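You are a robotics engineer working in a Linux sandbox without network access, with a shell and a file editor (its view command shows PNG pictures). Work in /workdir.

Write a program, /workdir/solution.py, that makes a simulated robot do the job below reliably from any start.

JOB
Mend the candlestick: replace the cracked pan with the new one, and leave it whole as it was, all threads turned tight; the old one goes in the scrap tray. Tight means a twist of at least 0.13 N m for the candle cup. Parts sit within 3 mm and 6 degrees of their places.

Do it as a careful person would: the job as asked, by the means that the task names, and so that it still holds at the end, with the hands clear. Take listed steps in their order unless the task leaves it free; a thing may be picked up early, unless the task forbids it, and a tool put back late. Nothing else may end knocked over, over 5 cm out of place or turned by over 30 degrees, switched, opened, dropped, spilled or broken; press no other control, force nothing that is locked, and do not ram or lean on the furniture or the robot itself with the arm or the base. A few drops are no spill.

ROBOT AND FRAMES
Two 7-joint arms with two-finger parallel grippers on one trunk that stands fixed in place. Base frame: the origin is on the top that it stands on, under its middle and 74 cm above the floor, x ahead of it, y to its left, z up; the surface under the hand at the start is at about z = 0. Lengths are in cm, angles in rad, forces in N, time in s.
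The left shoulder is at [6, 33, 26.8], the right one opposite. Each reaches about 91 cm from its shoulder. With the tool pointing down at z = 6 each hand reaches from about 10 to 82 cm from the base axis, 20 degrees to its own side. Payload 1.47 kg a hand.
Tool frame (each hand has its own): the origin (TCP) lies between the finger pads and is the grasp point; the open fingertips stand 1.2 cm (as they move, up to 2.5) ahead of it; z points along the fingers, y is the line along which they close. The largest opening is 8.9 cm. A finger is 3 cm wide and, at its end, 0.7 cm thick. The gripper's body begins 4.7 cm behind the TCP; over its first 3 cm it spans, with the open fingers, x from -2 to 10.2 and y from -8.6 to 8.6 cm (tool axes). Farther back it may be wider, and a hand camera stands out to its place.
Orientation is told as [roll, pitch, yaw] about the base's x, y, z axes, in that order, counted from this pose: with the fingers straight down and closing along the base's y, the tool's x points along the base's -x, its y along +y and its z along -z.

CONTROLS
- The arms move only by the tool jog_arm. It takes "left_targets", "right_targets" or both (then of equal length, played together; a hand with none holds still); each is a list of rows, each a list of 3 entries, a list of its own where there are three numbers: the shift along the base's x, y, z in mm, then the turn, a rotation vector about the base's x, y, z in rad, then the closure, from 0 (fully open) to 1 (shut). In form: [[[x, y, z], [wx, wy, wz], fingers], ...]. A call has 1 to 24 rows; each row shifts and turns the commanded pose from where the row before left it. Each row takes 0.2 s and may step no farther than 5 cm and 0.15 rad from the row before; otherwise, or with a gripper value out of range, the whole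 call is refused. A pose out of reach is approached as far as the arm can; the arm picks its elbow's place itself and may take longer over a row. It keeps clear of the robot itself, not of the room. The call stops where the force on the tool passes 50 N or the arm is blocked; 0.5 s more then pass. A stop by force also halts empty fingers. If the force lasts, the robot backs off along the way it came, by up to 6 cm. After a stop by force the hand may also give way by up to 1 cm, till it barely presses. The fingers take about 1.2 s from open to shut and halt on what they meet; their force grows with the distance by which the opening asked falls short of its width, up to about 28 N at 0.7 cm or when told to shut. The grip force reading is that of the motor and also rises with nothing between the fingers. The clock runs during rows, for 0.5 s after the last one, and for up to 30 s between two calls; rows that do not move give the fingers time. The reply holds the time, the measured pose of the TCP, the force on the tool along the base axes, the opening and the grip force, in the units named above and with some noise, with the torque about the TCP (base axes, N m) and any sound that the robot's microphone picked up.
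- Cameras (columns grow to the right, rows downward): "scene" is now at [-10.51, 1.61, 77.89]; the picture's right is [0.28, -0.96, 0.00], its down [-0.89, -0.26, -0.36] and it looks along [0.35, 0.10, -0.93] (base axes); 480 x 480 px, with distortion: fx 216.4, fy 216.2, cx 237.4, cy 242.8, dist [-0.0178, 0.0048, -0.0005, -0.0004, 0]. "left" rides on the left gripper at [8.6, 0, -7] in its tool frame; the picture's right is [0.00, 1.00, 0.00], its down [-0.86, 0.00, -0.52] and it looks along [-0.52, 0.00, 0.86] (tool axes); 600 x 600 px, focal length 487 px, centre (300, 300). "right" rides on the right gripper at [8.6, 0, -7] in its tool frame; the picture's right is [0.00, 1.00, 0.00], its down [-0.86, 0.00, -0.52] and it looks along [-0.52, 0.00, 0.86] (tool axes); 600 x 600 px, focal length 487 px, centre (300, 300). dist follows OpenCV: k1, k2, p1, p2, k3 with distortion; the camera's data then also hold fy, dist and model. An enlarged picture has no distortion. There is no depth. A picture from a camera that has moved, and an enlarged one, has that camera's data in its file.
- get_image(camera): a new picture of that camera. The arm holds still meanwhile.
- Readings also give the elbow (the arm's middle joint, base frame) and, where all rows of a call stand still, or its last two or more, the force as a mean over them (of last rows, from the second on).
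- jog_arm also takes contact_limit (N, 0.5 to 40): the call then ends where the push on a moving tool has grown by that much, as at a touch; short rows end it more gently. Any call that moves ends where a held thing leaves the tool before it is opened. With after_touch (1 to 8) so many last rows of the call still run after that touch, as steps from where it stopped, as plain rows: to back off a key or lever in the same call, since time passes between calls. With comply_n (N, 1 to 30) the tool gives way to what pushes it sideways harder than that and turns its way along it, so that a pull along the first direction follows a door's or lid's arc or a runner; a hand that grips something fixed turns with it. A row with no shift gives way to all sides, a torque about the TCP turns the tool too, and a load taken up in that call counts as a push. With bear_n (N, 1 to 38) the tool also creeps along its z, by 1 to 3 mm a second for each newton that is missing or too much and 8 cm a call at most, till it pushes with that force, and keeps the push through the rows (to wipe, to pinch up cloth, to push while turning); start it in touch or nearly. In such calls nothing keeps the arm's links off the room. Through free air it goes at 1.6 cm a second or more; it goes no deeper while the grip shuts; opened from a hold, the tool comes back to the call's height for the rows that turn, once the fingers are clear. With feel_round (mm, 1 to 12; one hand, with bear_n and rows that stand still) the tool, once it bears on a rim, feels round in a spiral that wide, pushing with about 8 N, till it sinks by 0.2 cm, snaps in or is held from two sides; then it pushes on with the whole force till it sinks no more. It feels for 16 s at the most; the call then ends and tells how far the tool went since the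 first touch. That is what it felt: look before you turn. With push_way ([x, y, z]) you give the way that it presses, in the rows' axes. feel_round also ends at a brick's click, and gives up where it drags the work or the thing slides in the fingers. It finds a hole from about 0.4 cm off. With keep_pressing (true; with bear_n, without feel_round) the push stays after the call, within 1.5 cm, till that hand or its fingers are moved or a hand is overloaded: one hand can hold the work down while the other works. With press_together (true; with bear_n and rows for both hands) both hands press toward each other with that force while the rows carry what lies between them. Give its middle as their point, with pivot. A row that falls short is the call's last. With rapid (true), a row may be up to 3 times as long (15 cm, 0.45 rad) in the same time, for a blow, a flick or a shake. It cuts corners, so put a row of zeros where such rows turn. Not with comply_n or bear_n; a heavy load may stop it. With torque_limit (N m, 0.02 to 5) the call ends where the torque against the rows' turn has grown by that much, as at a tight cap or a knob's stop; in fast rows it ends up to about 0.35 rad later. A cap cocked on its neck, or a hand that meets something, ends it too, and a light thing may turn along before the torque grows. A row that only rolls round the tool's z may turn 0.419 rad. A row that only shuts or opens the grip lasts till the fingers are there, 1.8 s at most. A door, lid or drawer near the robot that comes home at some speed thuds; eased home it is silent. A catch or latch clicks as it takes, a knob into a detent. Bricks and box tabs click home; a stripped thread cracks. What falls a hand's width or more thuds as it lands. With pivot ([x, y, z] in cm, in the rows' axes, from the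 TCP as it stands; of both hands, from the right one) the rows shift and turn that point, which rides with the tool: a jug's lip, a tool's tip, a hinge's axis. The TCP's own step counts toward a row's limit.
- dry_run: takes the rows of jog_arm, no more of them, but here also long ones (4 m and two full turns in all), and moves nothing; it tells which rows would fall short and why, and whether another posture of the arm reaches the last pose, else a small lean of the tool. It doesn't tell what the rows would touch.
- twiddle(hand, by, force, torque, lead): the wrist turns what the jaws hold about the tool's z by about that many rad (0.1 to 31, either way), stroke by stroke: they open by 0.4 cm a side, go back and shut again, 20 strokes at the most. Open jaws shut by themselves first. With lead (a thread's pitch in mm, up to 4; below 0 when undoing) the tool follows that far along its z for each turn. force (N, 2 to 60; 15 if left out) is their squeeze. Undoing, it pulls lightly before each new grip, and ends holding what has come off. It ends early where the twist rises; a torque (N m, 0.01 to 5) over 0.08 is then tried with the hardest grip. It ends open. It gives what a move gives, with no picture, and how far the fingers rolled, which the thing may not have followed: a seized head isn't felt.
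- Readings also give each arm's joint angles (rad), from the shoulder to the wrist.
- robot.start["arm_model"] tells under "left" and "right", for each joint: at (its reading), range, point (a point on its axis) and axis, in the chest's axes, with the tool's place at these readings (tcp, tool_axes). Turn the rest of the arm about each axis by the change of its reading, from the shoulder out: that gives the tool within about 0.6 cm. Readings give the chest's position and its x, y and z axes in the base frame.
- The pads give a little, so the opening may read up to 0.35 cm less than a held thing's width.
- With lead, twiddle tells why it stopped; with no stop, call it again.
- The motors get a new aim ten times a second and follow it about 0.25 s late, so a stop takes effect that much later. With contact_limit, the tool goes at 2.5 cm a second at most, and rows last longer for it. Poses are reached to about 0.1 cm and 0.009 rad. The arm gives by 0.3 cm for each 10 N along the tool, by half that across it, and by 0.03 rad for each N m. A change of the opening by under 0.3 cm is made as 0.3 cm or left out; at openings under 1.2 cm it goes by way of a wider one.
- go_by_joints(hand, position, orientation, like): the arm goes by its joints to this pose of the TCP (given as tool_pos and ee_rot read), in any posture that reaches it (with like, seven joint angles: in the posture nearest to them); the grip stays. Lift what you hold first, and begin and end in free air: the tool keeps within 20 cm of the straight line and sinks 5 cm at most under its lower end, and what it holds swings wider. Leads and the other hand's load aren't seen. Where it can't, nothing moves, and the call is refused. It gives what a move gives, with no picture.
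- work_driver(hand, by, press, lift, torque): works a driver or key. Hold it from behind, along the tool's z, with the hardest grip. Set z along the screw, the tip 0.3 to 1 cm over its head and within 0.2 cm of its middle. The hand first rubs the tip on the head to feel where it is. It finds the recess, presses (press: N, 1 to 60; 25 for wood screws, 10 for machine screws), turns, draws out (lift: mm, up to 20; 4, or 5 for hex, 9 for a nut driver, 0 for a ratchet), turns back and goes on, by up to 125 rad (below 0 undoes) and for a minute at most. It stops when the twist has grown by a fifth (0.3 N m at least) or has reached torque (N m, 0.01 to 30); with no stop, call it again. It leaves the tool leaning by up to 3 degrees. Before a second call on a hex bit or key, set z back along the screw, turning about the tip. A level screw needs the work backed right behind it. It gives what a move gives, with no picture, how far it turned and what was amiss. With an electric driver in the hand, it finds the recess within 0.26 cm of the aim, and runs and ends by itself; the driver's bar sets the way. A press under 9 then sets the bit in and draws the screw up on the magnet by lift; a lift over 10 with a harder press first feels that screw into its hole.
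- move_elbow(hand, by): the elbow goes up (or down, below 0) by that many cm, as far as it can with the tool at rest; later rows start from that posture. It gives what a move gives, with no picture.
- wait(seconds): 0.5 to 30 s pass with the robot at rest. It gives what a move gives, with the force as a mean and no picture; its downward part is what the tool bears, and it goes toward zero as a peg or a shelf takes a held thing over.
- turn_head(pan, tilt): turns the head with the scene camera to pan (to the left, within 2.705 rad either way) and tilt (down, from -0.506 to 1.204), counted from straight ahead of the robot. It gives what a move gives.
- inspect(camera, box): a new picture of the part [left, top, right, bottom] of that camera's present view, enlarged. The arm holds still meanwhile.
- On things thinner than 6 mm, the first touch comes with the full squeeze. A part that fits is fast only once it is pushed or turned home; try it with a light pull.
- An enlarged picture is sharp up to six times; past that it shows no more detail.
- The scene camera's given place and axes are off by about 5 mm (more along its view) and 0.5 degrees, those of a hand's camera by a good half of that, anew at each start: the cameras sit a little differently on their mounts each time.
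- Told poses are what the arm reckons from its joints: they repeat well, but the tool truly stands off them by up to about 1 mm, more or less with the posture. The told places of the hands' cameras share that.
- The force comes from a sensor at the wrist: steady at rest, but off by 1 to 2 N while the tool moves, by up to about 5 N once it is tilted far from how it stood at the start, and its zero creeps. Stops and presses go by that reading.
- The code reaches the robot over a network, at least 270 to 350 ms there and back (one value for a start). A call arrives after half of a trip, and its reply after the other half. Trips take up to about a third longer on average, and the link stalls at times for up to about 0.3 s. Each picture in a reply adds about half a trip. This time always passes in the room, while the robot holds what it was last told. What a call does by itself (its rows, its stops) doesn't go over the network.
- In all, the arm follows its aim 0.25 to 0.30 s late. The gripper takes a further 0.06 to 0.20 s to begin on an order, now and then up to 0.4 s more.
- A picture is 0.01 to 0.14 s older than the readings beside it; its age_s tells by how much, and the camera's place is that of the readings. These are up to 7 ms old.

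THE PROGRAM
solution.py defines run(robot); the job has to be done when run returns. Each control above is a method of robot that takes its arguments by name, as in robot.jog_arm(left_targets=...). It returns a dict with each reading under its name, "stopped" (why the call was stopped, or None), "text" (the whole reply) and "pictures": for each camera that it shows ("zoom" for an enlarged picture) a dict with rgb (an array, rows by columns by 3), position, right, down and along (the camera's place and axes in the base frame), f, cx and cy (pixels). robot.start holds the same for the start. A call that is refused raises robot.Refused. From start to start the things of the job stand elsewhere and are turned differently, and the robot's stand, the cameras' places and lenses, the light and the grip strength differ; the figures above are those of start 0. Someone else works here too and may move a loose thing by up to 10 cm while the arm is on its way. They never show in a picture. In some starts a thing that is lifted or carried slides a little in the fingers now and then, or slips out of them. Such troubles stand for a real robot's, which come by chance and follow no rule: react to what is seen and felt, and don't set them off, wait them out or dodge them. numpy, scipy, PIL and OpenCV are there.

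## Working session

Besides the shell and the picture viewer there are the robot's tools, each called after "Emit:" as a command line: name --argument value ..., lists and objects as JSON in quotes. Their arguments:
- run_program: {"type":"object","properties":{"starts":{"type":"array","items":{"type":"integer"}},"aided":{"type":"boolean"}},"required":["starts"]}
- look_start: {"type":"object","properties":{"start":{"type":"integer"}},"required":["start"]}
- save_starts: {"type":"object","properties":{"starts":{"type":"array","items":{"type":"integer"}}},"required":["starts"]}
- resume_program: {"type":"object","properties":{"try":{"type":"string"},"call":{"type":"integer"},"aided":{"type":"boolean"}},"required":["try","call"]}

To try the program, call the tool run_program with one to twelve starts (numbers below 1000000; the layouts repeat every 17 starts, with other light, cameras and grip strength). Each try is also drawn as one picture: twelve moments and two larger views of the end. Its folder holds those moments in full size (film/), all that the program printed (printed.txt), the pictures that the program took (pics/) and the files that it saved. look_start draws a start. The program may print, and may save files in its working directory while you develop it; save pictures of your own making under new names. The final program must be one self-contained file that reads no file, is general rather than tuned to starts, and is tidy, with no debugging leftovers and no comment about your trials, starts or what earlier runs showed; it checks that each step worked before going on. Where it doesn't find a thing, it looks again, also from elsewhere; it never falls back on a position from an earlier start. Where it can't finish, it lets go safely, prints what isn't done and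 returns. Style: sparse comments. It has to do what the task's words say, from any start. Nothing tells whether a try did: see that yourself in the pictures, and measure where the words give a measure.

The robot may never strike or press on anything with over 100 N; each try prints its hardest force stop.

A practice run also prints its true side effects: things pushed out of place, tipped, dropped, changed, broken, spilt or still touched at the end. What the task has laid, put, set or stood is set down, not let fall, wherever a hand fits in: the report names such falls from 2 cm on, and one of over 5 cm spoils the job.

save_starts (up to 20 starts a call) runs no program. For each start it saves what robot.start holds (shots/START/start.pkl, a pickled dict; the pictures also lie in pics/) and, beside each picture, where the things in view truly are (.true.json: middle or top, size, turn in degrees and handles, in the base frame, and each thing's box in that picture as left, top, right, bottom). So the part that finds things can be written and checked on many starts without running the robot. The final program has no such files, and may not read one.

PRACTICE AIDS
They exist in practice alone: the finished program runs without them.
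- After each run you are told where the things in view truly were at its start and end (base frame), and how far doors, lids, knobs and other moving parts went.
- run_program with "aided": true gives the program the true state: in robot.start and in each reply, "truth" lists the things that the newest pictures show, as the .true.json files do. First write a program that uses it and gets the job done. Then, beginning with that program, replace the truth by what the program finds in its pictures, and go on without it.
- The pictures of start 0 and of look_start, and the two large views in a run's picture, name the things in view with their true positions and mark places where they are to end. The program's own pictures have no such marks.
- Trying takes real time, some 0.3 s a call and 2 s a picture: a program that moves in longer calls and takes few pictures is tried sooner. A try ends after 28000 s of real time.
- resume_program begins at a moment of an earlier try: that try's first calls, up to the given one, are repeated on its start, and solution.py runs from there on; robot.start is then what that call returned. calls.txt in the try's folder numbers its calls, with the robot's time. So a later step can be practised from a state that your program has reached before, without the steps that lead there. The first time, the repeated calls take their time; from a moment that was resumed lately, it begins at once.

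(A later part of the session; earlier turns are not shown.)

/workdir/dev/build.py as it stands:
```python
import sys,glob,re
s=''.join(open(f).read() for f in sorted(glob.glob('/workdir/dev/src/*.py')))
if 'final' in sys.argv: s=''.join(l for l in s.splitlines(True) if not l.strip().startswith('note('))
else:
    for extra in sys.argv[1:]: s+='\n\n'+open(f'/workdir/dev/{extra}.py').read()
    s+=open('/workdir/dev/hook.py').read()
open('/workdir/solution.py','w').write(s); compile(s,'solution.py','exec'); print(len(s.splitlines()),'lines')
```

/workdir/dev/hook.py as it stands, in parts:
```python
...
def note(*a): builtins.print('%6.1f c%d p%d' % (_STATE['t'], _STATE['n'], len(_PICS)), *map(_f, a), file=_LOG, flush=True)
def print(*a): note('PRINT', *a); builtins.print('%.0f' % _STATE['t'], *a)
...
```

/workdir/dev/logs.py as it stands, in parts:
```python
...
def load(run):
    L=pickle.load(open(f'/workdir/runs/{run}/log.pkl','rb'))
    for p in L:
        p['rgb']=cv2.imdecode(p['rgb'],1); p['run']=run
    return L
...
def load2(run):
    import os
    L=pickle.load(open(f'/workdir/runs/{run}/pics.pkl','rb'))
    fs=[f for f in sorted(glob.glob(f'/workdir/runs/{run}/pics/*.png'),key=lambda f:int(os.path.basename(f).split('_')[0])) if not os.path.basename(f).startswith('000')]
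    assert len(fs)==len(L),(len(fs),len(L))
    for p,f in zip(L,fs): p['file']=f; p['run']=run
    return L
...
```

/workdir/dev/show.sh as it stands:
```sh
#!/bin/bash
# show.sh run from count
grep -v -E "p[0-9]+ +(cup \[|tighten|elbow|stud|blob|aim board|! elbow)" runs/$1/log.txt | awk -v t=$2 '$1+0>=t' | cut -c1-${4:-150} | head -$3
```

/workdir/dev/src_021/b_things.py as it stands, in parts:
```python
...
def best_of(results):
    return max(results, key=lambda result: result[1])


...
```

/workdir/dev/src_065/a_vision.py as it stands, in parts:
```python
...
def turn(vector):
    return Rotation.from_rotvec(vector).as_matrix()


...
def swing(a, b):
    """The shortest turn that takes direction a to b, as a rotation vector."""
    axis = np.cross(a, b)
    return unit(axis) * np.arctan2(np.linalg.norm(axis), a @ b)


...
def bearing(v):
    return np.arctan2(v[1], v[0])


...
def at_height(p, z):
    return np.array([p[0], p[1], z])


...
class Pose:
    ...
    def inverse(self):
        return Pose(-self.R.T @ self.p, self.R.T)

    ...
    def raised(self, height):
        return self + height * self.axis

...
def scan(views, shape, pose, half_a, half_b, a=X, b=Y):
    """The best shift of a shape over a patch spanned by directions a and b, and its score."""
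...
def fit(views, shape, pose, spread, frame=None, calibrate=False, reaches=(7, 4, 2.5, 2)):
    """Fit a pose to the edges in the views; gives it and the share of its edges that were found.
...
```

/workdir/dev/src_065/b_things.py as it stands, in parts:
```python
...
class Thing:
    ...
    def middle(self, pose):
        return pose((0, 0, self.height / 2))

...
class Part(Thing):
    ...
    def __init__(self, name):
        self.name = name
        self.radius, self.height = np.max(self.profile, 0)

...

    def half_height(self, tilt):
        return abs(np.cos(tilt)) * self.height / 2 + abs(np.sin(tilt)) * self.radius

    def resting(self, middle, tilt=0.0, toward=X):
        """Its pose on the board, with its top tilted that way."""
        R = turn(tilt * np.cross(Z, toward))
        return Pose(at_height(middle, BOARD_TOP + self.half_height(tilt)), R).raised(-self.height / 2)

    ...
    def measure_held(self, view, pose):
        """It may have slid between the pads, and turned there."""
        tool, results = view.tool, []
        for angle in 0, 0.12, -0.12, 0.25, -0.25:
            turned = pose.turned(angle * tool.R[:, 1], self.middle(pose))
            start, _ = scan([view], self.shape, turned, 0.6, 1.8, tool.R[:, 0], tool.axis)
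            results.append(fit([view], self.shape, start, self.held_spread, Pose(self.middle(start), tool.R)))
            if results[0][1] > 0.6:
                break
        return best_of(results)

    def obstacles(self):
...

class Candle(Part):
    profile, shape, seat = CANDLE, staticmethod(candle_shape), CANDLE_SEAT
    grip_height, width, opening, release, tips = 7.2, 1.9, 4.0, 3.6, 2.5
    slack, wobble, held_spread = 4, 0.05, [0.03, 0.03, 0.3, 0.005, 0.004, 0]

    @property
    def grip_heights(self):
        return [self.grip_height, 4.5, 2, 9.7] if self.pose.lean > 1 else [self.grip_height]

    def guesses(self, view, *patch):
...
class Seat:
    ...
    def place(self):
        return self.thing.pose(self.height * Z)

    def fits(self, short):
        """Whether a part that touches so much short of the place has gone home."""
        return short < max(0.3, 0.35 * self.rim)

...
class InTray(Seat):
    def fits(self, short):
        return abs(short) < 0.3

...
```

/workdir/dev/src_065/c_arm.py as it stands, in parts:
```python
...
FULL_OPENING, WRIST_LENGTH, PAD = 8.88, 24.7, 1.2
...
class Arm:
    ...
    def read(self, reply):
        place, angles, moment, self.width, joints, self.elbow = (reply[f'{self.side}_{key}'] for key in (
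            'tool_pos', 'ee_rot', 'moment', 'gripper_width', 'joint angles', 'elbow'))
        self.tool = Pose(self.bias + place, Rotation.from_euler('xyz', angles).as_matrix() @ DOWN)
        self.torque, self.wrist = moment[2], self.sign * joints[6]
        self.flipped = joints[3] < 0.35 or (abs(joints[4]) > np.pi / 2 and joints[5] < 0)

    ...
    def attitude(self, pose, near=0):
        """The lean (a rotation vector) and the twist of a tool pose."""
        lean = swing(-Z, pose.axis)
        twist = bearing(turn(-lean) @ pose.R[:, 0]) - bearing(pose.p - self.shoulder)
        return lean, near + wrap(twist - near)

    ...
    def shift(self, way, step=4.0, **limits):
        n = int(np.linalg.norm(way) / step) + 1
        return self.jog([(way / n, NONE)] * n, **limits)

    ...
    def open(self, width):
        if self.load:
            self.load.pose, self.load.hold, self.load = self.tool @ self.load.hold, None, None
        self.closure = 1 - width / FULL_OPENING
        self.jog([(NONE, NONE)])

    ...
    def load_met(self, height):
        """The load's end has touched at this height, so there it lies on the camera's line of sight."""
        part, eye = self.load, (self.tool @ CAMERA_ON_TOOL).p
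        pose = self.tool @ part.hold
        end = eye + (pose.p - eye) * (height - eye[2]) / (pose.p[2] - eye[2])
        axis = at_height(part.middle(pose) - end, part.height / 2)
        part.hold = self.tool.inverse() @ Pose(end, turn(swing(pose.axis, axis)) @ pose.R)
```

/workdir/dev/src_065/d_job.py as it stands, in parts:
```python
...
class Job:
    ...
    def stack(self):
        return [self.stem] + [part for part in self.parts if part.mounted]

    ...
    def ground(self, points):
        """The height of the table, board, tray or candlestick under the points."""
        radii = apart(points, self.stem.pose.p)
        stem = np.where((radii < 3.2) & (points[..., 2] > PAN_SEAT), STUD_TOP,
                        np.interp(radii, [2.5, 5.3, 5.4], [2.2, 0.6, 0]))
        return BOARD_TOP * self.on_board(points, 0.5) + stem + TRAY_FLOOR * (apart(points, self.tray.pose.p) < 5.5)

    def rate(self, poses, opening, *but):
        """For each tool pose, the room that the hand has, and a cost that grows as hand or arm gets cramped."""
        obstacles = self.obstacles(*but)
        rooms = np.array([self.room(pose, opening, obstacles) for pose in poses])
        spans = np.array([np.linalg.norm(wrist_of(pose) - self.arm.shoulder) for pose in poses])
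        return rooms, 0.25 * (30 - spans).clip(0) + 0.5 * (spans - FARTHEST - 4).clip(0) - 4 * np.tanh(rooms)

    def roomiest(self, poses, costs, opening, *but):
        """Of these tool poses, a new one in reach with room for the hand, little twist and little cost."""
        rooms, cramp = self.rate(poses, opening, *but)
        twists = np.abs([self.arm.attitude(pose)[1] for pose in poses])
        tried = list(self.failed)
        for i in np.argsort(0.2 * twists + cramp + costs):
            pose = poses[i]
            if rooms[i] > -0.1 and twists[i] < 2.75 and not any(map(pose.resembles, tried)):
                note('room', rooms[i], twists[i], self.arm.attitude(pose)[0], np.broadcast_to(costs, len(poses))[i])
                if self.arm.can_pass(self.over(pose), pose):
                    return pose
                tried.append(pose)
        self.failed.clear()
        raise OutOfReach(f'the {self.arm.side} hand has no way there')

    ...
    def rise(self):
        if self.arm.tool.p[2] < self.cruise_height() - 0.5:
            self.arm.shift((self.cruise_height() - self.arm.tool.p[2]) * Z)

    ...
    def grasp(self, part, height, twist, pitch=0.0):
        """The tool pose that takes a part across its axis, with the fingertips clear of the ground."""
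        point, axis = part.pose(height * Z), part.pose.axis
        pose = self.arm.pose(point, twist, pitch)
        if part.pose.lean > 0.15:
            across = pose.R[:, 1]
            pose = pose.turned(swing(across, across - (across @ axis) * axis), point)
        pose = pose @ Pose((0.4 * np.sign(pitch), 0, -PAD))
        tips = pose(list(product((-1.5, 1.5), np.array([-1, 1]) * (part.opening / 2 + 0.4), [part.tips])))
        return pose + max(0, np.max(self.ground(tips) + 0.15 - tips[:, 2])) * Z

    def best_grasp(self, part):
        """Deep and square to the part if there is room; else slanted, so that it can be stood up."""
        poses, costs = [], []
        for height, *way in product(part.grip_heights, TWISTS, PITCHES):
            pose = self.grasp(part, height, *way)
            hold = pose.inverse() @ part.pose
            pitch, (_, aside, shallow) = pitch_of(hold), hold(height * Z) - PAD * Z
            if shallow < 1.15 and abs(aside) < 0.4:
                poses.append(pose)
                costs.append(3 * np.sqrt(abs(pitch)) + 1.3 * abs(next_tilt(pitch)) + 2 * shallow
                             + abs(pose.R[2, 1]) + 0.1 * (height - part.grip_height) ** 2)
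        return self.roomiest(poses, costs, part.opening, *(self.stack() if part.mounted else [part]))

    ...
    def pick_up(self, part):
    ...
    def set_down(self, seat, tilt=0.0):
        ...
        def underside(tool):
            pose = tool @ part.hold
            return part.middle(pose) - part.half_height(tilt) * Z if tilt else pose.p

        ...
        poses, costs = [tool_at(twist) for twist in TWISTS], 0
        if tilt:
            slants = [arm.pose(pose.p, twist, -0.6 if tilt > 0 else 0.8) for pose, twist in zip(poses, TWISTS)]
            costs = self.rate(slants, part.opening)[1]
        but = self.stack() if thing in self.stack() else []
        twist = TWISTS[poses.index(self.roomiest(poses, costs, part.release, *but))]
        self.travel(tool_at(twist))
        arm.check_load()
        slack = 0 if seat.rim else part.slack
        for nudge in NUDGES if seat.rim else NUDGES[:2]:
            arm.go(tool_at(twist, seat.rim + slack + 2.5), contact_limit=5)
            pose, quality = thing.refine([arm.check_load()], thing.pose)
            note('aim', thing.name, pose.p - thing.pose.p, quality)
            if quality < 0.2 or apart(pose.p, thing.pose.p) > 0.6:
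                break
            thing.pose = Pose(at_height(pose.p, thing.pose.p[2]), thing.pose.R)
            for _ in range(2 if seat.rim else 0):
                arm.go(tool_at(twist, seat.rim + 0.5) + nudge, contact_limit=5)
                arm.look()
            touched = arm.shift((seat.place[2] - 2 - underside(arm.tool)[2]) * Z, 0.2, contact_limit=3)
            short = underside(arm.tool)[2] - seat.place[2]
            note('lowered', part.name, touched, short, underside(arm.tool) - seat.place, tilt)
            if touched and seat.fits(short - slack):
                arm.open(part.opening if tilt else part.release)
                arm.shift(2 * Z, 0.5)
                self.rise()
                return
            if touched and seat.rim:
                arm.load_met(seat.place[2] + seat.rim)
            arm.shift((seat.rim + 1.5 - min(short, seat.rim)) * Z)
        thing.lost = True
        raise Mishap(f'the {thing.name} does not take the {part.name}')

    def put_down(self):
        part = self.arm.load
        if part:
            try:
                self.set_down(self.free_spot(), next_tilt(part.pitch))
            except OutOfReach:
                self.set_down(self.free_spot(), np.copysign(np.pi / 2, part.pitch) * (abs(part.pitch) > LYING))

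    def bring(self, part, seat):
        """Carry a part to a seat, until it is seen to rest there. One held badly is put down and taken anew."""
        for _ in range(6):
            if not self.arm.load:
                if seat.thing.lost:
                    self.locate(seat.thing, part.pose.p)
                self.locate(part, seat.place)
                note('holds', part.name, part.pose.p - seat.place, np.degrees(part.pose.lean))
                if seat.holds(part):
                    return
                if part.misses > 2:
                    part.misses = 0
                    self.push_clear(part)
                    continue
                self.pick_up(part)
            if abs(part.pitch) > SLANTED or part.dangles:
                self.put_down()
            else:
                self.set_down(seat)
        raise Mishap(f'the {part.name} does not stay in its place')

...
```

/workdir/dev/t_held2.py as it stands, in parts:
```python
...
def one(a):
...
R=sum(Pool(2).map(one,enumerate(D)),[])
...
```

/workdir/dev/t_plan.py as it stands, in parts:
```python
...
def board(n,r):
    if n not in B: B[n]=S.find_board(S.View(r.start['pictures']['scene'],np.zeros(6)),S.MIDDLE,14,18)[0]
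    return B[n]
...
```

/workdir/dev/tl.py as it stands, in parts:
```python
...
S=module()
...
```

```bash
cd /workdir && python - <<'E'
def sub(f, a, b):
    s = open(f).read(); assert s.count(a) == 1, (f, a, s.count(a)); open(f, 'w').write(s.replace(a, b))
B, D = 'dev/src/b_things.py', 'dev/src/d_job.py'
sub(B, '''        """It may have slid between the pads, and turned there."""
        tool, results = view.tool, []
        for angle in 0, 0.12, -0.12, 0.25, -0.25:
            turned = pose.turned(angle * tool.R[:, 1], self.middle(pose))
            start, _ = scan([view], self.shape, turned, 0.6, 1.8, tool.R[:, 0], tool.axis)
            results.append(fit([view], self.shape, start, self.held_spread, Pose(self.middle(start), tool.R)))
            if results[0][1] > 0.6:
                break
        return best_of(results)
''', '''        """It may sit as it did, or have slid between the pads and turned there."""
        tool, starts = view.tool, [pose]
        for angle in np.linspace(-0.28, 0.28, 9):
            turned = pose.turned(angle * tool.R[:, 1], self.middle(pose))
            starts.append(scan([view], self.shape, turned, 0.6, 1.8, tool.R[:, 0], tool.axis)[0])
        return best_of(fit([view], self.shape, start, self.held_spread, Pose(self.middle(start), tool.R),
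                           reaches=(14, 10, 7, 4, 2.5, 2)) for start in starts)
''')
sub(B, '''    def half_height(self, tilt):
''', '''    def closing_line(self, near):
        """The line along which the fingers may close on it, near a given one."""
        return near - (near @ self.pose.axis) * self.pose.axis if self.pose.lean > 0.15 else near

    def half_height(self, tilt):
''')
sub(B, '''class Candle(Part):
''', '''class CupByEnds(Part):
    """A low upright stand-in for a lying cup that is taken by its two ends."""

    profile = [(2.2, 3)]
    grip_height, width, opening, release, tips = 1.5, 4.4, 6.2, 6.2, 2.3

    def __init__(self, cup):
        super().__init__(cup.name)
        self.cup, self.pose = cup, Pose(cup.middle(cup.pose) - self.height / 2 * Z)

    def closing_line(self, near):
        return at_height(self.cup.pose.axis, 0) * np.copysign(1, near @ self.cup.pose.axis)

    def refine(self, views, pose):
        seen, quality = self.cup.refine(views, self.cup.pose)
        return pose + (seen.p - self.cup.pose.p), quality

    def measure_held(self, view, pose):
        return pose, 0


class Candle(Part):
''')
sub(D, '''        """The tool pose that takes a part across its axis, with the fingertips clear of the ground."""
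        point, axis = part.pose(height * Z), part.pose.axis
        pose = self.arm.pose(point, twist, pitch)
        if part.pose.lean > 0.15:
            across = pose.R[:, 1]
            pose = pose.turned(swing(across, across - (across @ axis) * axis), point)
        pose = pose @ Pose((0.4 * np.sign(pitch), 0, -PAD))
''', '''        """The tool pose that takes a part at this height, with the fingertips clear of the ground."""
        point = part.pose(height * Z)
        pose = self.arm.pose(point, twist, pitch)
        pose = pose.turned(swing(pose.R[:, 1], part.closing_line(pose.R[:, 1])), point)
        pose = pose @ Pose((0.4 * np.sign(pitch), 0, -PAD))
''')
sub(D, '''        slack = 0 if seat.rim else part.slack
''', '''        slack, refused = 0 if seat.rim else part.slack, np.inf
''')
sub(D, '''            touched = arm.shift((seat.place[2] - 2 - underside(arm.tool)[2]) * Z, 0.2, contact_limit=3)
            short = underside(arm.tool)[2] - seat.place[2]
            note('lowered', part.name, touched, short, underside(arm.tool) - seat.place, tilt)
            if touched and seat.fits(short - slack):
                arm.open(part.opening if tilt else part.release)
                arm.shift(2 * Z, 0.5)
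                self.rise()
                return
            if touched and seat.rim:
                arm.load_met(seat.place[2] + seat.rim)
''', '''            for push in (3, 5) if seat.rim else (3,):
                touched = arm.shift((seat.place[2] - 2 - underside(arm.tool)[2]) * Z, 0.2, contact_limit=push)
                short = underside(arm.tool)[2] - seat.place[2]
                note('lowered', part.name, touched, short, underside(arm.tool) - seat.place, tilt, push, refused - arm.tool.p[2])
                if touched and seat.fits(short - slack) and arm.tool.p[2] < refused - 0.3:
                    arm.open(part.opening if tilt else part.release)
                    arm.shift(2 * Z, 0.5)
                    self.rise()
                    return
            if touched and seat.rim:
                # Once the load has stood on the rim, the hand has to get lower than that.
                refused = arm.tool.p[2] if abs(short - seat.rim) < 0.3 else refused
                arm.load_met(seat.place[2] + seat.rim)
''')
sub(D, '''    def bring(self, part, seat):
''', '''    def lies_along_leaflet(self, part):
        pose = self.board.inverse() @ part.pose
        return part.middle(pose)[1] > 12 and abs(pose.axis[0]) > 0.8

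    def fish_out_cup(self):
        ends = CupByEnds(self.cup)
        self.pick_up(ends)
        self.put_down()
        self.cup.pose = self.cup.resting(ends.pose.p, np.pi / 2)

    def bring(self, part, seat):
''')
sub(D, '''        for _ in range(6):
            if not self.arm.load:
                if seat.thing.lost:
''', '''        for _ in range(6):
            if self.arm.load is not part:
                self.put_down()
                if seat.thing.lost:
''')
sub(D, '''                if part.misses > 2:
                    part.misses = 0
''', '''                if part is self.cup and self.lies_along_leaflet(part):
                    self.fish_out_cup()
                    continue
                if part.misses > 2:
                    part.misses = 0
''')
E
export OMP_NUM_THREADS=1 OPENBLAS_NUM_THREADS=1; python dev/t_held2.py "candle cup" cur; python dev/t_held2.py pan old cur; cat dev/x_slip.py dev/x_drop.py; python dev/build.py x_resume
```

```text
0 cur n 85 bad 0 q of bad [] min good q 0.52 err p50/p95 [0.01 0.04] t 0.63
1 cur n 85 bad 0 q of bad [] min good q 0.53 err p50/p95 [0.01 0.04] t 0.63
2 cur n 85 bad 0 q of bad [] min good q 0.52 err p50/p95 [0.01 0.04] t 0.63
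0 old n 104 bad 0 q of bad [] min good q 0.61 err p50/p95 [0.01 0.02] t 0.03
0 cur n 104 bad 0 q of bad [] min good q 0.66 err p50/p95 [0.01 0.03] t 0.35
1 old n 104 bad 0 q of bad [] min good q 0.62 err p50/p95 [0.01 0.03] t 0.03
1 cur n 104 bad 0 q of bad [] min good q 0.65 err p50/p95 [0.01 0.02] t 0.36
2 old n 104 bad 0 q of bad [] min good q 0.61 err p50/p95 [0.01 0.03] t 0.07
2 cur n 104 bad 0 q of bad [] min good q 0.63 err p50/p95 [0.01 0.02] t 0.36
# Development only: lets the load go early in a carry, to practise the recovery.
_jog, _persist = Arm.jog, Job.persist
_DROP = {'left': None, 'rng': None}
DROP_P = dict(take_candle_out=0.6, take_cup_off=0.8, scrap_old_pan=0.7, fit_new_pan=0.5, screw_cup_on=0.6, put_candle_in=0.7)
def persist(self, step):
    if _DROP['rng'] is None:
        _DROP['rng'] = np.random.default_rng(int(abs(sum(self.robot.start['pictures']['scene']['position'])) * 1e4) + SEED)
    rng = _DROP['rng']
    high = step.__name__ in ('take_candle_out', 'take_cup_off', 'scrap_old_pan')
    _DROP['left'] = rng.uniform(1.0, 12 if high else 30) if rng.random() < DROP_P.get(step.__name__, 0) else None
    return _persist(self, step)
def jog(self, steps, **limits):
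    if self.load and _DROP['left'] is not None and not limits:
        d = np.cumsum([np.linalg.norm(s[0]) for s in steps])
        if d[-1] < _DROP['left']: _DROP['left'] -= d[-1]
        else:
            i = int(np.searchsorted(d, _DROP['left'])); _DROP['left'] = None
            j = max(0, i - 2)
            rows = self.rows(steps[:i + 1] + [(NONE, NONE)] * 2)
            key, = rows
            for r in rows[key][j:]: r[2] = 1 - (self.load.width + 1.2) / FULL_OPENING
            for k in range(0, len(rows[key]), 24): self.read(self.robot.jog_arm(**{key: rows[key][k:k + 24]}))
            note('DROP', self.load.name, self.tool.p)
            return _jog(self, [(NONE, NONE)])
    return _jog(self, steps, **limits)
Arm.jog, Job.persist = jog, persist
SEED = 1
# Development only: lets the load go at a random moment of a carry, to practise the recovery.
_jog, _persist = Arm.jog, Job.persist
_DROP = {'left': None, 'rng': None}
DROP_P = dict(take_candle_out=0.5, take_cup_off=0.5, scrap_old_pan=0.5, fit_new_pan=0.6, screw_cup_on=0.6, put_candle_in=0.5)
def persist(self, step):
    if _DROP['rng'] is None:
        _DROP['rng'] = np.random.default_rng(int(abs(sum(self.robot.start['pictures']['scene']['position'])) * 1e4) + SEED)
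    rng = _DROP['rng']
    _DROP['left'] = rng.uniform(0.0, 1.0) if rng.random() < DROP_P.get(step.__name__, 0) else None
    return _persist(self, step)
def jog(self, steps, **limits):
    way = sum(s[0] for s in steps)
    if self.load and _DROP['left'] is not None and not limits and np.hypot(*way[:2]) > 5:
        i = int(_DROP['left'] * (len(steps) + 1)); _DROP['left'] = None
        if TUMBLE and _DROP['rng'].random() < TUMBLE and isinstance(self.load, Pan):
            _jog(self, steps[:i])
            if apart(self.tool.p, self.shoulder) > 38:
                self.go(self.pose(self.tool.p + 3 * Z, 0, 1.3)); steps, i = [], 0
            else: steps, i = steps[i:], 0
        rows = self.rows(steps[:i] + steps[i:i + 3] + [(NONE, NONE)] * max(0, i + 3 - len(steps)))
        key, = rows
        for r in rows[key][i:]: r[2] = 1 - (self.load.width + 1.2) / FULL_OPENING
        for k in range(0, len(rows[key]), 24): self.read(self.robot.jog_arm(**{key: rows[key][k:k + 24]}))
        note('DROP', self.load.name, self.tool.p)
        return _jog(self, [(NONE, NONE)])
    return _jog(self, steps, **limits)
Arm.jog, Job.persist = jog, persist
SEED, TUMBLE = 3, 0.3
1531 lines
```

Emit:
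resume_program --try "066_start225" --call 315 --aided true

```text
start 225: the program ran to its end; ended at 1008 s after 251 calls; force stops 0; side effects: none; picture: runs/070_start225/film.png
truly, at the start (base frame, cm): candlestick stem middle [37.6, 1.2, 7.6], turned -128.0 degrees; new pan middle [21.3, 11.2, 1.6], turned 78.0 degrees; red candle middle [37.6, 1.2, 21.0], turned -128.0 degrees; candle cup middle [37.6, 1.2, 15.3], turned -128.0 degrees; cracked pan middle [37.6, 1.2, 13.4], turned -128.0 degrees; scrap tray top [27.9, -16.1, 1.3], turned -89.0 degrees; scrap tray middle [27.9, -16.1, 2.2], turned -89.0 degrees; candlestick leaflet middle [57.9, -2.3, 13.3], turned -90.0 degrees; candlestick project board middle [31.7, 2.0, 1.5], turned -89.0 degrees
truly, at the end (base frame, cm): candlestick stem middle [37.6, 1.2, 7.6], turned -127.0 degrees; new pan middle [37.7, 1.2, 13.4], turned -5.0 degrees; red candle middle [37.3, 22.1, 6.8], turned -101.0 degrees; candle cup middle [46.9, -12.7, 1.5], turned 76.0 degrees; cracked pan middle [27.8, -16.1, 2.0], turned -113.0 degrees; scrap tray top [27.9, -16.1, 1.3], turned -89.0 degrees; candlestick leaflet middle [57.9, -2.3, 13.3], turned -90.0 degrees; scrap tray middle [27.9, -16.1, 2.2], turned -89.0 degrees; candlestick project board middle [31.7, 2.0, 1.5], turned -89.0 degrees
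597 The left hand has no way there.
637 The right hand has no way there.
671 The left hand has no way there.
710 The right hand has no way there.
746 The left hand has no way there.
784 The right hand has no way there.
817 The left hand has no way there.
854 The right hand has no way there.
888 The left hand has no way there.
926 The right hand has no way there.
960 The left hand has no way there.
997 The right hand has no way there.
1008 Not done: screw cup on, put candle in.
```

```bash
cd /workdir && cut -c1-170 runs/070_start225/log.txt | sed -n 1,30p; python - <<'E'
import sys; sys.path[:0]=['dev']
from tl import *
L=load2('070_start225'); print(L[-1]['T']['candle cup'])
E
```

```text
 520.4 c6 p2 elbow -10.191 (-8.090 -33.610 53.020)
 523.3 c7 p2 elbow now -8.080 (-7.010 -31.720 53.480)
 535.6 c15 p5 examine candlestick [37.69  1.25  0.9 ] 0.000 0.671 [-1.31  0.    0.  ]
 541.2 c17 p5 elbow -15.600 (-10.500 -42.990 49.510)
 542.8 c18 p5 elbow now -4.236 (-9.510 -31.080 52.090)
 556.0 c27 p8 examine candlestick [37.57  1.25  0.9 ] 0.000 0.652 [-0.11 -0.    0.  ]
 556.0 c27 p8 truth cracked pan [ 27.8 -16.1   2. ] 0
 556.0 c27 p8 truth new pan [37.7  1.2 13.4] 0
 556.0 c27 p8 truth candle cup [ 46.9 -12.7   1.5] 73
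 556.0 c27 p8 truth red candle [37.3 22.1  6.8] 0
 565.1 c33 p11 examine wooden block [37.36 22.07  0.9 ] 0.000 0.623 [-2.64 -0.43  0.  ]
 571.5 c39 p14 examine wooden block [37.37 22.06  0.9 ] 0.000 0.671 [ 0.01 -0.01 -0.  ]
 580.6 c46 p17 examine scrap tray [ 27.7 -15.9   0.9] 0.000 0.618 [-0.2  0.2  0. ]
 580.6 c46 p17 DONE survey
 580.6 c46 p17 DONE take_candle_out
 580.6 c46 p17 DONE take_cup_off
 580.6 c46 p17 DONE scrap_old_pan
 580.6 c46 p17 DONE fit_new_pan
 580.6 c46 p17 elbow 13.060 (23.280 26.590 50.190)
 582.9 c47 p17 elbow now 6.016 (16.400 24.700 53.410)
 589.8 c53 p20 stud [ 0.07  0.02 -0.  ] 0.459
 589.8 c53 p20 examine candlestick [37.69  1.24  0.9 ] 0.000 0.645 [ 0.12 -0.01 -0.  ]
 597.1 c59 p23 examine candle cup [ 46.41 -10.6    0.82] 75.036 0.668 [-0.49  2.1  -0.08]
 597.1 c59 p23 holds candle cup [  8.72 -11.85 -12.78] 75.036
 597.1 c59 p23 PRINT The left hand has no way there.
 597.1 c59 p23 elbow 12.904 (29.600 26.000 43.500)
 608.0 c60 p23 elbow now 5.719 (22.900 22.710 49.000)
 615.8 c63 p23 elbow -9.206 (-7.390 -32.910 53.390)
 617.1 c64 p23 elbow now -6.226 (-5.910 -30.200 53.910)
 629.2 c72 p26 stud [-0.03  0.    0.  ] 0.411Traceback (most recent call last):
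  File "<stdin>", line 3, in <module>
  File "/workdir/dev/logs.py", line 22, in load2
    assert len(fs)==len(L),(len(fs),len(L))
           ^^^^^^^^^^^^^^^
AssertionError: (90, 89)
```

```bash
cd /workdir && cat > /tmp/g.py <<'E'
import sys; sys.path[:0]=['dev']
from tl import *
np.set_printoptions(suppress=True,precision=2,linewidth=200)
L=pickle.load(open('runs/070_start225/pics.pkl','rb'))
class R:
    start=L[20]['last']; Refused=RuntimeError
    def dry_run(s,**a): return {'text':''}
j=S.Job(R()); j.board=S.Pose([31.7,2,.9],S.turn(np.radians(-89)*Z)); j.block.pose=S.Pose([37.4,22,.9],j.board.R); j.stem.pose=S.Pose([37.7,1.24,.9])
j.tray.pose=S.Pose([27.7,-15.9,.9],j.board.R); j.old_pan.pose=S.Pose([27.8,-16,1.3]); j.new_pan.pose=j.stem.pose.raised(11.8); j.candle.pose=S.Pose([37.4,22,.9])
j.cup.pose=S.Pose([46.41,-10.6,.82],S.turn(S.swing(Z,np.array([.22,-.94,.26]))))
print(j.lies_along_leaflet(j.cup), j.cup.middle(j.board.inverse()@j.cup.pose))
for j.arm in j.arms:
    e=S.CupByEnds(j.cup)
    for tw in (-2.4,0.6,2.6):
      for pi in S.PITCHES:
        p=j.grasp(e,1.5,tw,pi); h=p.inverse()@e.pose
        print(j.arm.side,pi,'twist %.2f'%j.arm.attitude(p)[1],p.p,h(1.5*Z)-1.2*Z,'room',j.rate([p],e.opening,e)[0],j.rate([p],e.opening,e,j.cup)[0])
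E
python /tmp/g.py | head -40
```

```text
True [14.93 14.94  0.49]
left 0 twist -2.07 [ 46.89 -12.67   3.35] [0.   0.   0.76] room [-1.45] [0.79]
left -0.3 twist -2.07 [ 46.92 -12.66   3.69] [0.71 0.   0.99] room [-1.45] [0.72]
left -0.47 twist -2.07 [ 46.71 -12.71   2.88] [0.51 0.   0.21] room [-1.32] [0.67]
left -0.6 twist -2.07 [ 46.56 -12.75   2.9 ] [0.56 0.   0.24] room [-1.23] [0.07]
left 0.4 twist -2.07 [ 46.99 -12.65   2.85] [-0.48  0.    0.18] room [-1.39] [-0.14]
left 0.8 twist -2.08 [ 47.46 -12.54   2.83] [-0.62 -0.    0.22] room [-2.13] [-2.13]
left 0 twist 1.07 [ 46.89 -12.67   3.35] [0.   0.   0.76] room [-1.45] [-0.46]
left -0.3 twist 1.07 [ 46.87 -12.67   2.8 ] [0.44 0.   0.14] room [-1.45] [-1.16]
left -0.47 twist 1.07 [ 47.08 -12.63   2.88] [0.51 0.   0.21] room [-1.59] [-1.59]
left -0.6 twist 1.07 [ 47.23 -12.59   2.9 ] [0.56 0.   0.24] room [-1.94] [-1.94]
left 0.4 twist 1.07 [ 46.8  -12.69   2.85] [-0.48  0.    0.18] room [-1.39] [0.65]
left 0.8 twist 1.08 [ 46.33 -12.8    2.83] [-0.62 -0.    0.22] room [-1.45] [0.76]
left 0 twist 1.07 [ 46.89 -12.67   3.35] [0.   0.   0.76] room [-1.45] [-0.46]
left -0.3 twist 1.07 [ 46.87 -12.67   2.8 ] [0.44 0.   0.14] room [-1.45] [-1.16]
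left -0.47 twist 1.07 [ 47.08 -12.63   2.88] [0.51 0.   0.21] room [-1.59] [-1.59]
left -0.6 twist 1.07 [ 47.23 -12.59   2.9 ] [0.56 0.   0.24] room [-1.94] [-1.94]
left 0.4 twist 1.07 [ 46.8  -12.69   2.85] [-0.48  0.    0.18] room [-1.39] [0.65]
left 0.8 twist 1.08 [ 46.33 -12.8    2.83] [-0.62  0.    0.22] room [-1.45] [0.76]
right 0 twist 2.91 [ 46.89 -12.67   3.35] [0.   0.   0.76] room [-1.45] [0.79]
right -0.3 twist 2.91 [ 46.92 -12.66   3.69] [0.71 0.   0.99] room [-1.45] [0.72]
right -0.47 twist 2.91 [ 46.71 -12.71   2.88] [0.51 0.   0.21] room [-1.32] [0.67]
right -0.6 twist 2.91 [ 46.56 -12.75   2.9 ] [0.56 0.   0.24] room [-1.23] [0.07]
right 0.4 twist 2.91 [ 46.99 -12.65   2.85] [-0.48  0.    0.18] room [-1.39] [-0.14]
right 0.8 twist 2.91 [ 47.46 -12.54   2.83] [-0.62  0.    0.22] room [-2.13] [-2.13]
right 0 twist -0.23 [ 46.89 -12.67   3.35] [0.   0.   0.76] room [-1.45] [-0.46]
right -0.3 twist -0.23 [ 46.87 -12.67   2.8 ] [0.44 0.   0.14] room [-1.45] [-1.16]
right -0.47 twist -0.23 [ 47.08 -12.63   2.88] [ 0.51 -0.    0.21] room [-1.59] [-1.59]
right -0.6 twist -0.23 [ 47.23 -12.59   2.9 ] [0.56 0.   0.24] room [-1.94] [-1.94]
right 0.4 twist -0.23 [ 46.8  -12.69   2.85] [-0.48  0.    0.18] room [-1.39] [0.65]
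right 0.8 twist -0.23 [ 46.33 -12.8    2.83] [-0.62 -0.    0.22] room [-1.45] [0.76]
right 0 twist 2.91 [ 46.89 -12.67   3.35] [0.   0.   0.76] room [-1.45] [0.79]
right -0.3 twist 2.91 [ 46.92 -12.66   3.69] [0.71 0.   0.99] room [-1.45] [0.72]
right -0.47 twist 2.91 [ 46.71 -12.71   2.88] [0.51 0.   0.21] room [-1.32] [0.67]
right -0.6 twist 2.91 [ 46.56 -12.75   2.9 ] [0.56 0.   0.24] room [-1.23] [0.07]
right 0.4 twist 2.91 [ 46.99 -12.65   2.85] [-0.48  0.    0.18] room [-1.39] [-0.14]
right 0.8 twist 2.91 [ 47.46 -12.54   2.83] [-0.62  0.    0.22] room [-2.13] [-2.13]
```

```bash
cd /workdir && python - <<'E'
def sub(f, a, b):
    s = open(f).read(); assert s.count(a) == 1, (f, a, s.count(a)); open(f, 'w').write(s.replace(a, b))
B, D = 'dev/src/b_things.py', 'dev/src/d_job.py'
sub(B, '''        self.name = name
        self.radius''', '''        self.name, self.real = name, self
        self.radius''')
sub(B, "self.cup, self.pose = cup, Pose(cup.middle", "self.real, self.pose = cup, Pose(cup.middle")
sub(B, "return at_height(self.cup.pose.axis, 0) * np.copysign(1, near @ self.cup.pose.axis)", "return self.real.pose.axis * np.copysign(1, near @ self.real.pose.axis)")
sub(B, '''        seen, quality = self.cup.refine(views, self.cup.pose)
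        return pose + (seen.p - self.cup.pose.p), quality''', '''        seen, quality = self.real.refine(views, self.real.pose)
        return pose + (self.real.middle(seen) - self.middle(pose)), quality''')
sub(D, "*(self.stack() if part.mounted else [part]))", "*(self.stack() if part.mounted else [part.real]))")
E
python dev/build.py x_resume
```

```text
1531 lines
```

Emit:
resume_program --try "066_start225" --call 315 --aided true

```text
start 225: the program ran to its end; ended at 992 s after 251 calls; force stops 0; side effects: none; picture: runs/071_start225/film.png
truly, at the start (base frame, cm): candlestick stem middle [37.6, 1.2, 7.6], turned -128.0 degrees; new pan middle [21.3, 11.2, 1.6], turned 78.0 degrees; red candle middle [37.6, 1.2, 21.0], turned -128.0 degrees; candle cup middle [37.6, 1.2, 15.3], turned -128.0 degrees; cracked pan middle [37.6, 1.2, 13.4], turned -128.0 degrees; scrap tray top [27.9, -16.1, 1.3], turned -89.0 degrees; scrap tray middle [27.9, -16.1, 2.2], turned -89.0 degrees; candlestick leaflet middle [57.9, -2.3, 13.3], turned -90.0 degrees; candlestick project board middle [31.7, 2.0, 1.5], turned -89.0 degrees
truly, at the end (base frame, cm): candlestick stem middle [37.6, 1.2, 7.6], turned -127.0 degrees; new pan middle [37.7, 1.2, 13.4], turned -5.0 degrees; red candle middle [37.3, 22.1, 6.8], turned -101.0 degrees; candle cup middle [46.9, -12.7, 1.5], turned 76.0 degrees; cracked pan middle [27.8, -16.1, 2.0], turned -113.0 degrees; scrap tray top [27.9, -16.1, 1.3], turned -89.0 degrees; candlestick leaflet middle [57.9, -2.3, 13.3], turned -90.0 degrees; scrap tray middle [27.9, -16.1, 2.2], turned -89.0 degrees; candlestick project board middle [31.7, 2.0, 1.5], turned -89.0 degrees
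598 The left hand has no way there.
638 The right hand has no way there.
672 The left hand has no way there.
708 The right hand has no way there.
741 The left hand has no way there.
778 The right hand has no way there.
810 The left hand has no way there.
846 The right hand has no way there.
877 The left hand has no way there.
915 The right hand has no way there.
948 The left hand has no way there.
983 The right hand has no way there.
992 Not done: screw cup on, put candle in.
```

```bash
cd /workdir && bash dev/show.sh 071_start225 590 70 170
```

```text
 590.8 c53 p20 examine candlestick [37.68  1.3   0.9 ] 0.000 0.619 [0.09 0.06 0.  ]
 598.0 c59 p23 examine candle cup [ 46.41 -10.6    0.93] 75.359 0.665 [-0.49  2.1   0.03]
 598.0 c59 p23 holds candle cup [  8.73 -11.91 -12.67] 75.359
 598.0 c59 p23 PRINT The left hand has no way there.
 630.9 c73 p26 examine candlestick [37.63  1.29  0.9 ] 0.000 0.648 [-0.05 -0.02  0.  ]
 638.3 c79 p29 examine candle cup [ 46.47 -10.57   1.03] 74.987 0.642 [0.06 0.03 0.1 ]
 638.3 c79 p29 holds candle cup [  8.85 -11.86 -12.57] 74.987
 638.3 c79 p29 PRINT The right hand has no way there.
 664.7 c90 p32 examine candlestick [37.68  1.31  0.9 ] 0.000 0.663 [ 0.05  0.02 -0.  ]
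 671.9 c96 p35 examine candle cup [ 46.42 -10.6    0.84] 74.674 0.600 [-0.06 -0.03 -0.19]
 671.9 c96 p35 holds candle cup [  8.74 -11.91 -12.76] 74.674
 671.9 c96 p35 PRINT The left hand has no way there.
 701.1 c108 p38 examine candlestick [37.65  1.27  0.9 ] 0.000 0.557 [-0.03 -0.04  0.  ]
 708.3 c114 p41 examine candle cup [ 46.47 -10.59   1.04] 75.237 0.672 [0.05 0.02 0.2 ]
 708.3 c114 p41 holds candle cup [  8.83 -11.86 -12.56] 75.237
 708.3 c114 p41 PRINT The right hand has no way there.
 733.4 c124 p44 examine candlestick [37.66  1.33  0.9 ] 0.000 0.597 [ 0.01  0.06 -0.  ]
 740.7 c130 p47 examine candle cup [ 46.43 -10.6    0.86] 74.686 0.609 [-0.04 -0.01 -0.18]
 740.7 c130 p47 holds candle cup [  8.77 -11.92 -12.74] 74.686
 740.7 c130 p47 PRINT The left hand has no way there.
 770.3 c142 p50 examine candlestick [37.66  1.3   0.9 ] 0.000 0.633 [-0.   -0.03  0.  ]
 777.8 c148 p53 examine candle cup [ 46.46 -10.58   1.07] 75.532 0.652 [0.03 0.02 0.21]
 777.8 c148 p53 holds candle cup [  8.81 -11.87 -12.53] 75.532
 777.8 c148 p53 PRINT The right hand has no way there.
 802.9 c158 p56 examine candlestick [37.68  1.35  0.9 ] 0.000 0.557 [ 0.02  0.05 -0.  ]
 810.1 c164 p59 examine candle cup [ 46.4  -10.6    0.86] 74.852 0.665 [-0.06 -0.02 -0.21]
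 810.1 c164 p59 holds candle cup [  8.72 -11.95 -12.74] 74.852
 810.1 c164 p59 PRINT The left hand has no way there.
 838.8 c176 p62 examine candlestick [37.67  1.26  0.9 ] 0.000 0.589 [-0.01 -0.09  0.  ]
 846.1 c182 p65 examine candle cup [ 46.48 -10.59   1.01] 74.718 0.677 [0.07 0.01 0.15]
 846.1 c182 p65 holds candle cup [  8.81 -11.85 -12.59] 74.718
 846.1 c182 p65 PRINT The right hand has no way there.
 869.4 c191 p68 examine candlestick [37.65  1.32  0.9 ] 0.000 0.634 [-0.02  0.06  0.  ]
 876.9 c197 p71 examine candle cup [ 46.41 -10.64   0.84] 74.776 0.590 [-0.06 -0.05 -0.18]
 876.9 c197 p71 holds candle cup [  8.76 -11.95 -12.76] 74.776
 876.9 c197 p71 PRINT The left hand has no way there.
 906.1 c210 p74 examine candlestick [37.65  1.26  0.9 ] 0.000 0.675 [-0.   -0.06  0.  ]
 914.9 c216 p77 examine candle cup [ 46.47 -10.59   1.05] 74.942 0.654 [0.06 0.05 0.21]
 914.9 c216 p77 holds candle cup [  8.82 -11.84 -12.55] 74.942
 914.9 c216 p77 PRINT The right hand has no way there.
 939.6 c226 p80 examine candlestick [37.66  1.34  0.9 ] 0.000 0.612 [ 0.01  0.08 -0.  ]
 947.6 c232 p83 examine candle cup [ 46.42 -10.62   0.87] 75.027 0.619 [-0.05 -0.03 -0.18]
 947.6 c232 p83 holds candle cup [  8.76 -11.96 -12.73] 75.027
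 947.6 c232 p83 PRINT The left hand has no way there.
 975.5 c244 p86 examine candlestick [37.63  1.25  0.9 ] 0.000 0.615 [-0.03 -0.09  0.  ]
 982.7 c250 p89 examine candle cup [ 46.45 -10.58   1.03] 75.051 0.643 [0.03 0.04 0.16]
 982.7 c250 p89 holds candle cup [  8.82 -11.83 -12.57] 75.051
 982.7 c250 p89 PRINT The right hand has no way there.
 992.3 c251 p89 PRINT Not done: screw cup on, put candle in.
 992.3 c251 p89 END cpu 96.448
```

```bash
cd /workdir && sed -i '/^for j.arm in j.arms:/,$d' /tmp/g.py && cat >> /tmp/g.py <<'E'
for j.arm in j.arms:
    e=S.CupByEnds(j.cup)
    p=j.grasp(e,1.5,-2.4,0); h=p.inverse()@e.pose; print(h(1.5*Z)-1.2*Z, j.rate([p],e.opening,j.cup)[0])
    try: p=j.best_grasp(e); print(j.arm.side,p.p,j.arm.attitude(p))
    except Exception as x: print(x)
E
python /tmp/g.py; sed -i 's/return self.real.pose.axis \* np.copysign(1, near @ self.real.pose.axis)/return at_height(self.real.pose.axis, 0) * np.copysign(1, near @ self.real.pose.axis)/' dev/src/b_things.py; python /tmp/g.py; python dev/build.py x_resume
```

```text
True [14.93 14.94  0.49]
[-0.07  0.41  1.51] [0.97]
left [ 46.9  -12.33   3.58] (array([-0.19, -0.31,  0.  ]), np.float64(-2.040896175672321))
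[0.24 0.47 1.74] [0.98]
right [ 46.75 -12.36   3.66] (array([-0.16, -0.43,  0.  ]), np.float64(-0.18827948687422547))
True [14.93 14.94  0.49]
[0.   0.   0.76] [0.79]
left [ 46.89 -12.67   3.35] (array([ 0., -0.,  0.]), np.float64(-2.0711913307002843))
[0.   0.   0.76] [0.79]
right [ 46.8  -12.69   2.85] (array([ 0.09, -0.39,  0.  ]), np.float64(-0.23197963629691776))
1531 lines
```

```bash
cd /workdir && python - <<'E'
f='dev/src/d_job.py'; s=open(f).read()
a="        tried = list(self.failed)\n"
s=s.replace(a,a+"        note('cands', len(poses), max(rooms, default=-9), self.board.p, bearing(self.board.R[:, 0]))\n"); open(f,'w').write(s)
E
python dev/build.py x_resume
```

```text
1532 lines
```

Emit:
resume_program --try "066_start225" --call 315 --aided true

```text
start 225: the program ran to its end; ended at 1289 s after 417 calls; force stops 0; side effects: none; picture: runs/072_start225/film.png
truly, at the start (base frame, cm): candlestick stem middle [37.6, 1.2, 7.6], turned -128.0 degrees; new pan middle [21.3, 11.2, 1.6], turned 78.0 degrees; red candle middle [37.6, 1.2, 21.0], turned -128.0 degrees; candle cup middle [37.6, 1.2, 15.3], turned -128.0 degrees; cracked pan middle [37.6, 1.2, 13.4], turned -128.0 degrees; scrap tray top [27.9, -16.1, 1.3], turned -89.0 degrees; scrap tray middle [27.9, -16.1, 2.2], turned -89.0 degrees; candlestick leaflet middle [57.9, -2.3, 13.3], turned -90.0 degrees; candlestick project board middle [31.7, 2.0, 1.5], turned -89.0 degrees
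truly, at the end (base frame, cm): candlestick stem middle [37.6, 1.1, 7.6], turned -129.0 degrees; new pan middle [37.7, 1.0, 13.4], turned -8.0 degrees; red candle middle [37.6, 1.1, 21.0], turned -35.0 degrees; candle cup middle [37.6, 1.1, 15.3], turned 37.0 degrees; cracked pan middle [27.7, -16.2, 2.0], turned -113.0 degrees; scrap tray top [27.9, -16.1, 1.3], turned -89.0 degrees; candlestick leaflet middle [58.5, -2.1, 13.3], turned -89.0 degrees; candlestick project board middle [31.7, 1.9, 1.5], turned -89.0 degrees; scrap tray middle [27.9, -16.1, 2.2], turned -89.0 degrees
619 The hand met something on its way.
658 The hand met something on its way.
1027 The left elbow would swing too wide.
1289 The candlestick is mended.
```

```bash
cd /workdir && bash dev/show.sh 072_start225 590 60 170
```

```text
 595.8 c59 p23 examine candle cup [ 46.42 -10.61   0.86] 75.146 0.640 [-0.48  2.09 -0.04]
 595.8 c59 p23 holds candle cup [  8.78 -11.91 -12.74] 75.146
 595.8 c59 p23 cands 162 1.327 [34.   2.5  0.9] -1.571
 595.8 c59 p23 room 1.261 2.056 [ 0. -0.  0.] 1.455
 616.1 c65 p24 reach candle cup [-0.13 -0.09  0.08] 0.730 [0.   0.04 0.07]
 619.3 c66 p24 PRINT The hand met something on its way.
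 627.8 c73 p27 examine candlestick [37.65  1.34  0.9 ] 0.000 0.578 [0.01 0.04 0.  ]
 635.2 c79 p30 examine candle cup [ 46.46 -10.58   0.77] 74.912 0.605 [ 0.03  0.03 -0.09]
 635.2 c79 p30 holds candle cup [  8.81 -11.92 -12.83] 74.912
 635.2 c79 p30 cands 162 1.302 [34.   2.5  0.9] -1.571
 635.2 c79 p30 room 1.169 2.045 [ 0.08 -0.29  0.  ] 3.714
 654.6 c85 p31 reach candle cup [-0.15 -0.13  0.15] 0.802 [-0.03 -0.03 -0.06]
 657.5 c86 p31 PRINT The hand met something on its way.
 667.3 c94 p34 examine candlestick [37.63  1.33  0.9 ] 0.000 0.565 [-0.01 -0.01 -0.  ]
 674.6 c100 p37 examine candle cup [ 46.56 -10.57   0.78] 75.353 0.604 [0.11 0.01 0.01]
 674.6 c100 p37 holds candle cup [  8.93 -11.91 -12.82] 75.353
 674.6 c100 p37 cands 162 1.259 [34.   2.5  0.9] -1.571
 674.6 c100 p37 room 1.145 1.110 [ 0.11 -0.39  0.  ] 4.021
 697.4 c106 p38 reach candle cup [0.1  0.1  0.27] 0.747 [-0.01 -0.01  0.12]
 702.3 c110 p39 reach candle cup [0.12 0.12 0.26] 0.770 [ 0.01 -0.   -0.02]
 712.8 c116 p40 held candle cup [-1.53  0.    3.73] 23.205 0 4.400
 712.8 c116 p40 cands 27 3.089 [34.   2.5  0.9] -1.571
 712.8 c116 p40 room 2.538 0.801 [-0.06 -0.4   0.  ] 0
 715.5 c119 p41 held candle cup [-1.53  0.    3.73] 23.205 0 4.400
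 722.5 c121 p42 held candle cup [-1.53  0.    3.73] 23.205 0 4.400
 727.0 c122 p42 lowered candle cup True -0.160 [ 0.   -0.01 -0.16] 0 3 inf
 739.5 c131 p45 examine candle cup [ 40.25 -13.87   2.08] 89.951 0.645 [ 2.45  1.64 -0.34]
 739.5 c131 p45 holds candle cup [  2.62 -15.2  -11.52] 89.951
 739.5 c131 p45 cands 162 1.983 [34.   2.5  0.9] -1.571
 739.5 c131 p45 room 1.797 0.746 [ 0.46 -0.07  0.  ] 4.255
 758.3 c136 p46 reach candle cup [ 0.09 -0.2   0.29] 0.606 [-0.    0.13 -0.01]
 761.1 c138 p47 reach candle cup [ 0.06 -0.25  0.2 ] 0.718 [ 0.03 -0.03 -0.06]
 771.0 c144 p48 cands 27 1.678 [34.   2.5  0.9] -1.571
 771.0 c144 p48 room -0.015 1.028 [-1.04  0.34  0.  ] 0
 788.0 c151 p50 lowered candle cup True 0.019 [0.01 0.01 0.02] 0 3 inf
 803.9 c162 p53 examine candle cup [ 42.1  -11.3    0.71] 1.028 0.519 [ 0.09  0.19 -0.21]
 803.9 c162 p53 holds candle cup [  4.46 -12.64 -12.89] 1.028
 803.9 c162 p53 cands 162 2.783 [34.   2.5  0.9] -1.571
 803.9 c162 p53 room 2.080 0.000 [ 0. -0.  0.] 0.058
 822.5 c167 p54 reach candle cup [ 0.15 -0.02  0.28] 0.738 [-0.   -0.08 -0.07]
 825.5 c169 p55 reach candle cup [0.16 0.01 0.23] 0.809 [-0.02  0.03  0.05]
 835.5 c175 p56 held candle cup [ 0.11 -0.07  3.86] 0.355 0.569 2.890
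 835.5 c175 p56 cands 27 5.154 [34.   2.5  0.9] -1.571
 835.5 c175 p56 room 4.350 0.001 [-0. -0.  0.] 0
 838.6 c178 p57 held candle cup [ 0.12 -0.08  3.86] 0.253 0.642 2.890
 840.8 c180 p58 held candle cup [ 0.12 -0.09  3.86] 0.253 0.615 2.890
 840.8 c180 p58 aim candlestick [ 0.13 -0.1   0.  ] 0.736
 848.1 c185 p60 lowered candle cup True 0.043 [0.05 0.01 0.04] 0.000 3 inf
 860.6 c194 p63 examine candle cup [37.7   1.31 13.47] 0.523 0.360 [-0.12  0.06 -0.17]
 874.3 c200 p66 examine candlestick [37.64  1.27  0.9 ] 0.000 0.673 [-0.12  0.03 -0.  ]
 880.7 c206 p69 examine candle cup [37.72  1.28 13.41] 0.366 0.383 [0.08 0.01 0.31]
 901.0 c218 p75 examine candle cup [28.78 -5.02  3.23] 78.476 0.153 [-1.29  3.47  2.33]
 915.4 c224 p78 examine candle cup [27.72  8.28  1.22] 85.999 0.094 [-1.1  -2.47  0.32]
 931.2 c231 p81 examine candle cup [40.63  6.51  2.11] 93.339 0.236 [-2.94 -0.24  1.21]
 961.2 c245 p85 examine candle cup [51.12  1.69  1.68] 90.129 0.177 [ 2.12 -0.31  0.78]
 982.8 c257 p91 examine candle cup [37.91  0.74  1.39] 99.455 0.299 [-1.84  4.24  0.49]
 996.5 c263 p94 examine candle cup [41.06  9.69  2.92] 91.217 0.103 [0.56 0.69 2.02]
1010.3 c269 p97 examine candle cup [49.42  6.48  0.67] 62.300 0.173 [-1.33 -0.27 -0.23]
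1027.1 c275 p99 PRINT The left elbow would swing too wide.
1050.3 c290 p102 examine candlestick [37.74  1.31  0.9 ] 0.000 0.597 [0.1  0.04 0.  ]
```

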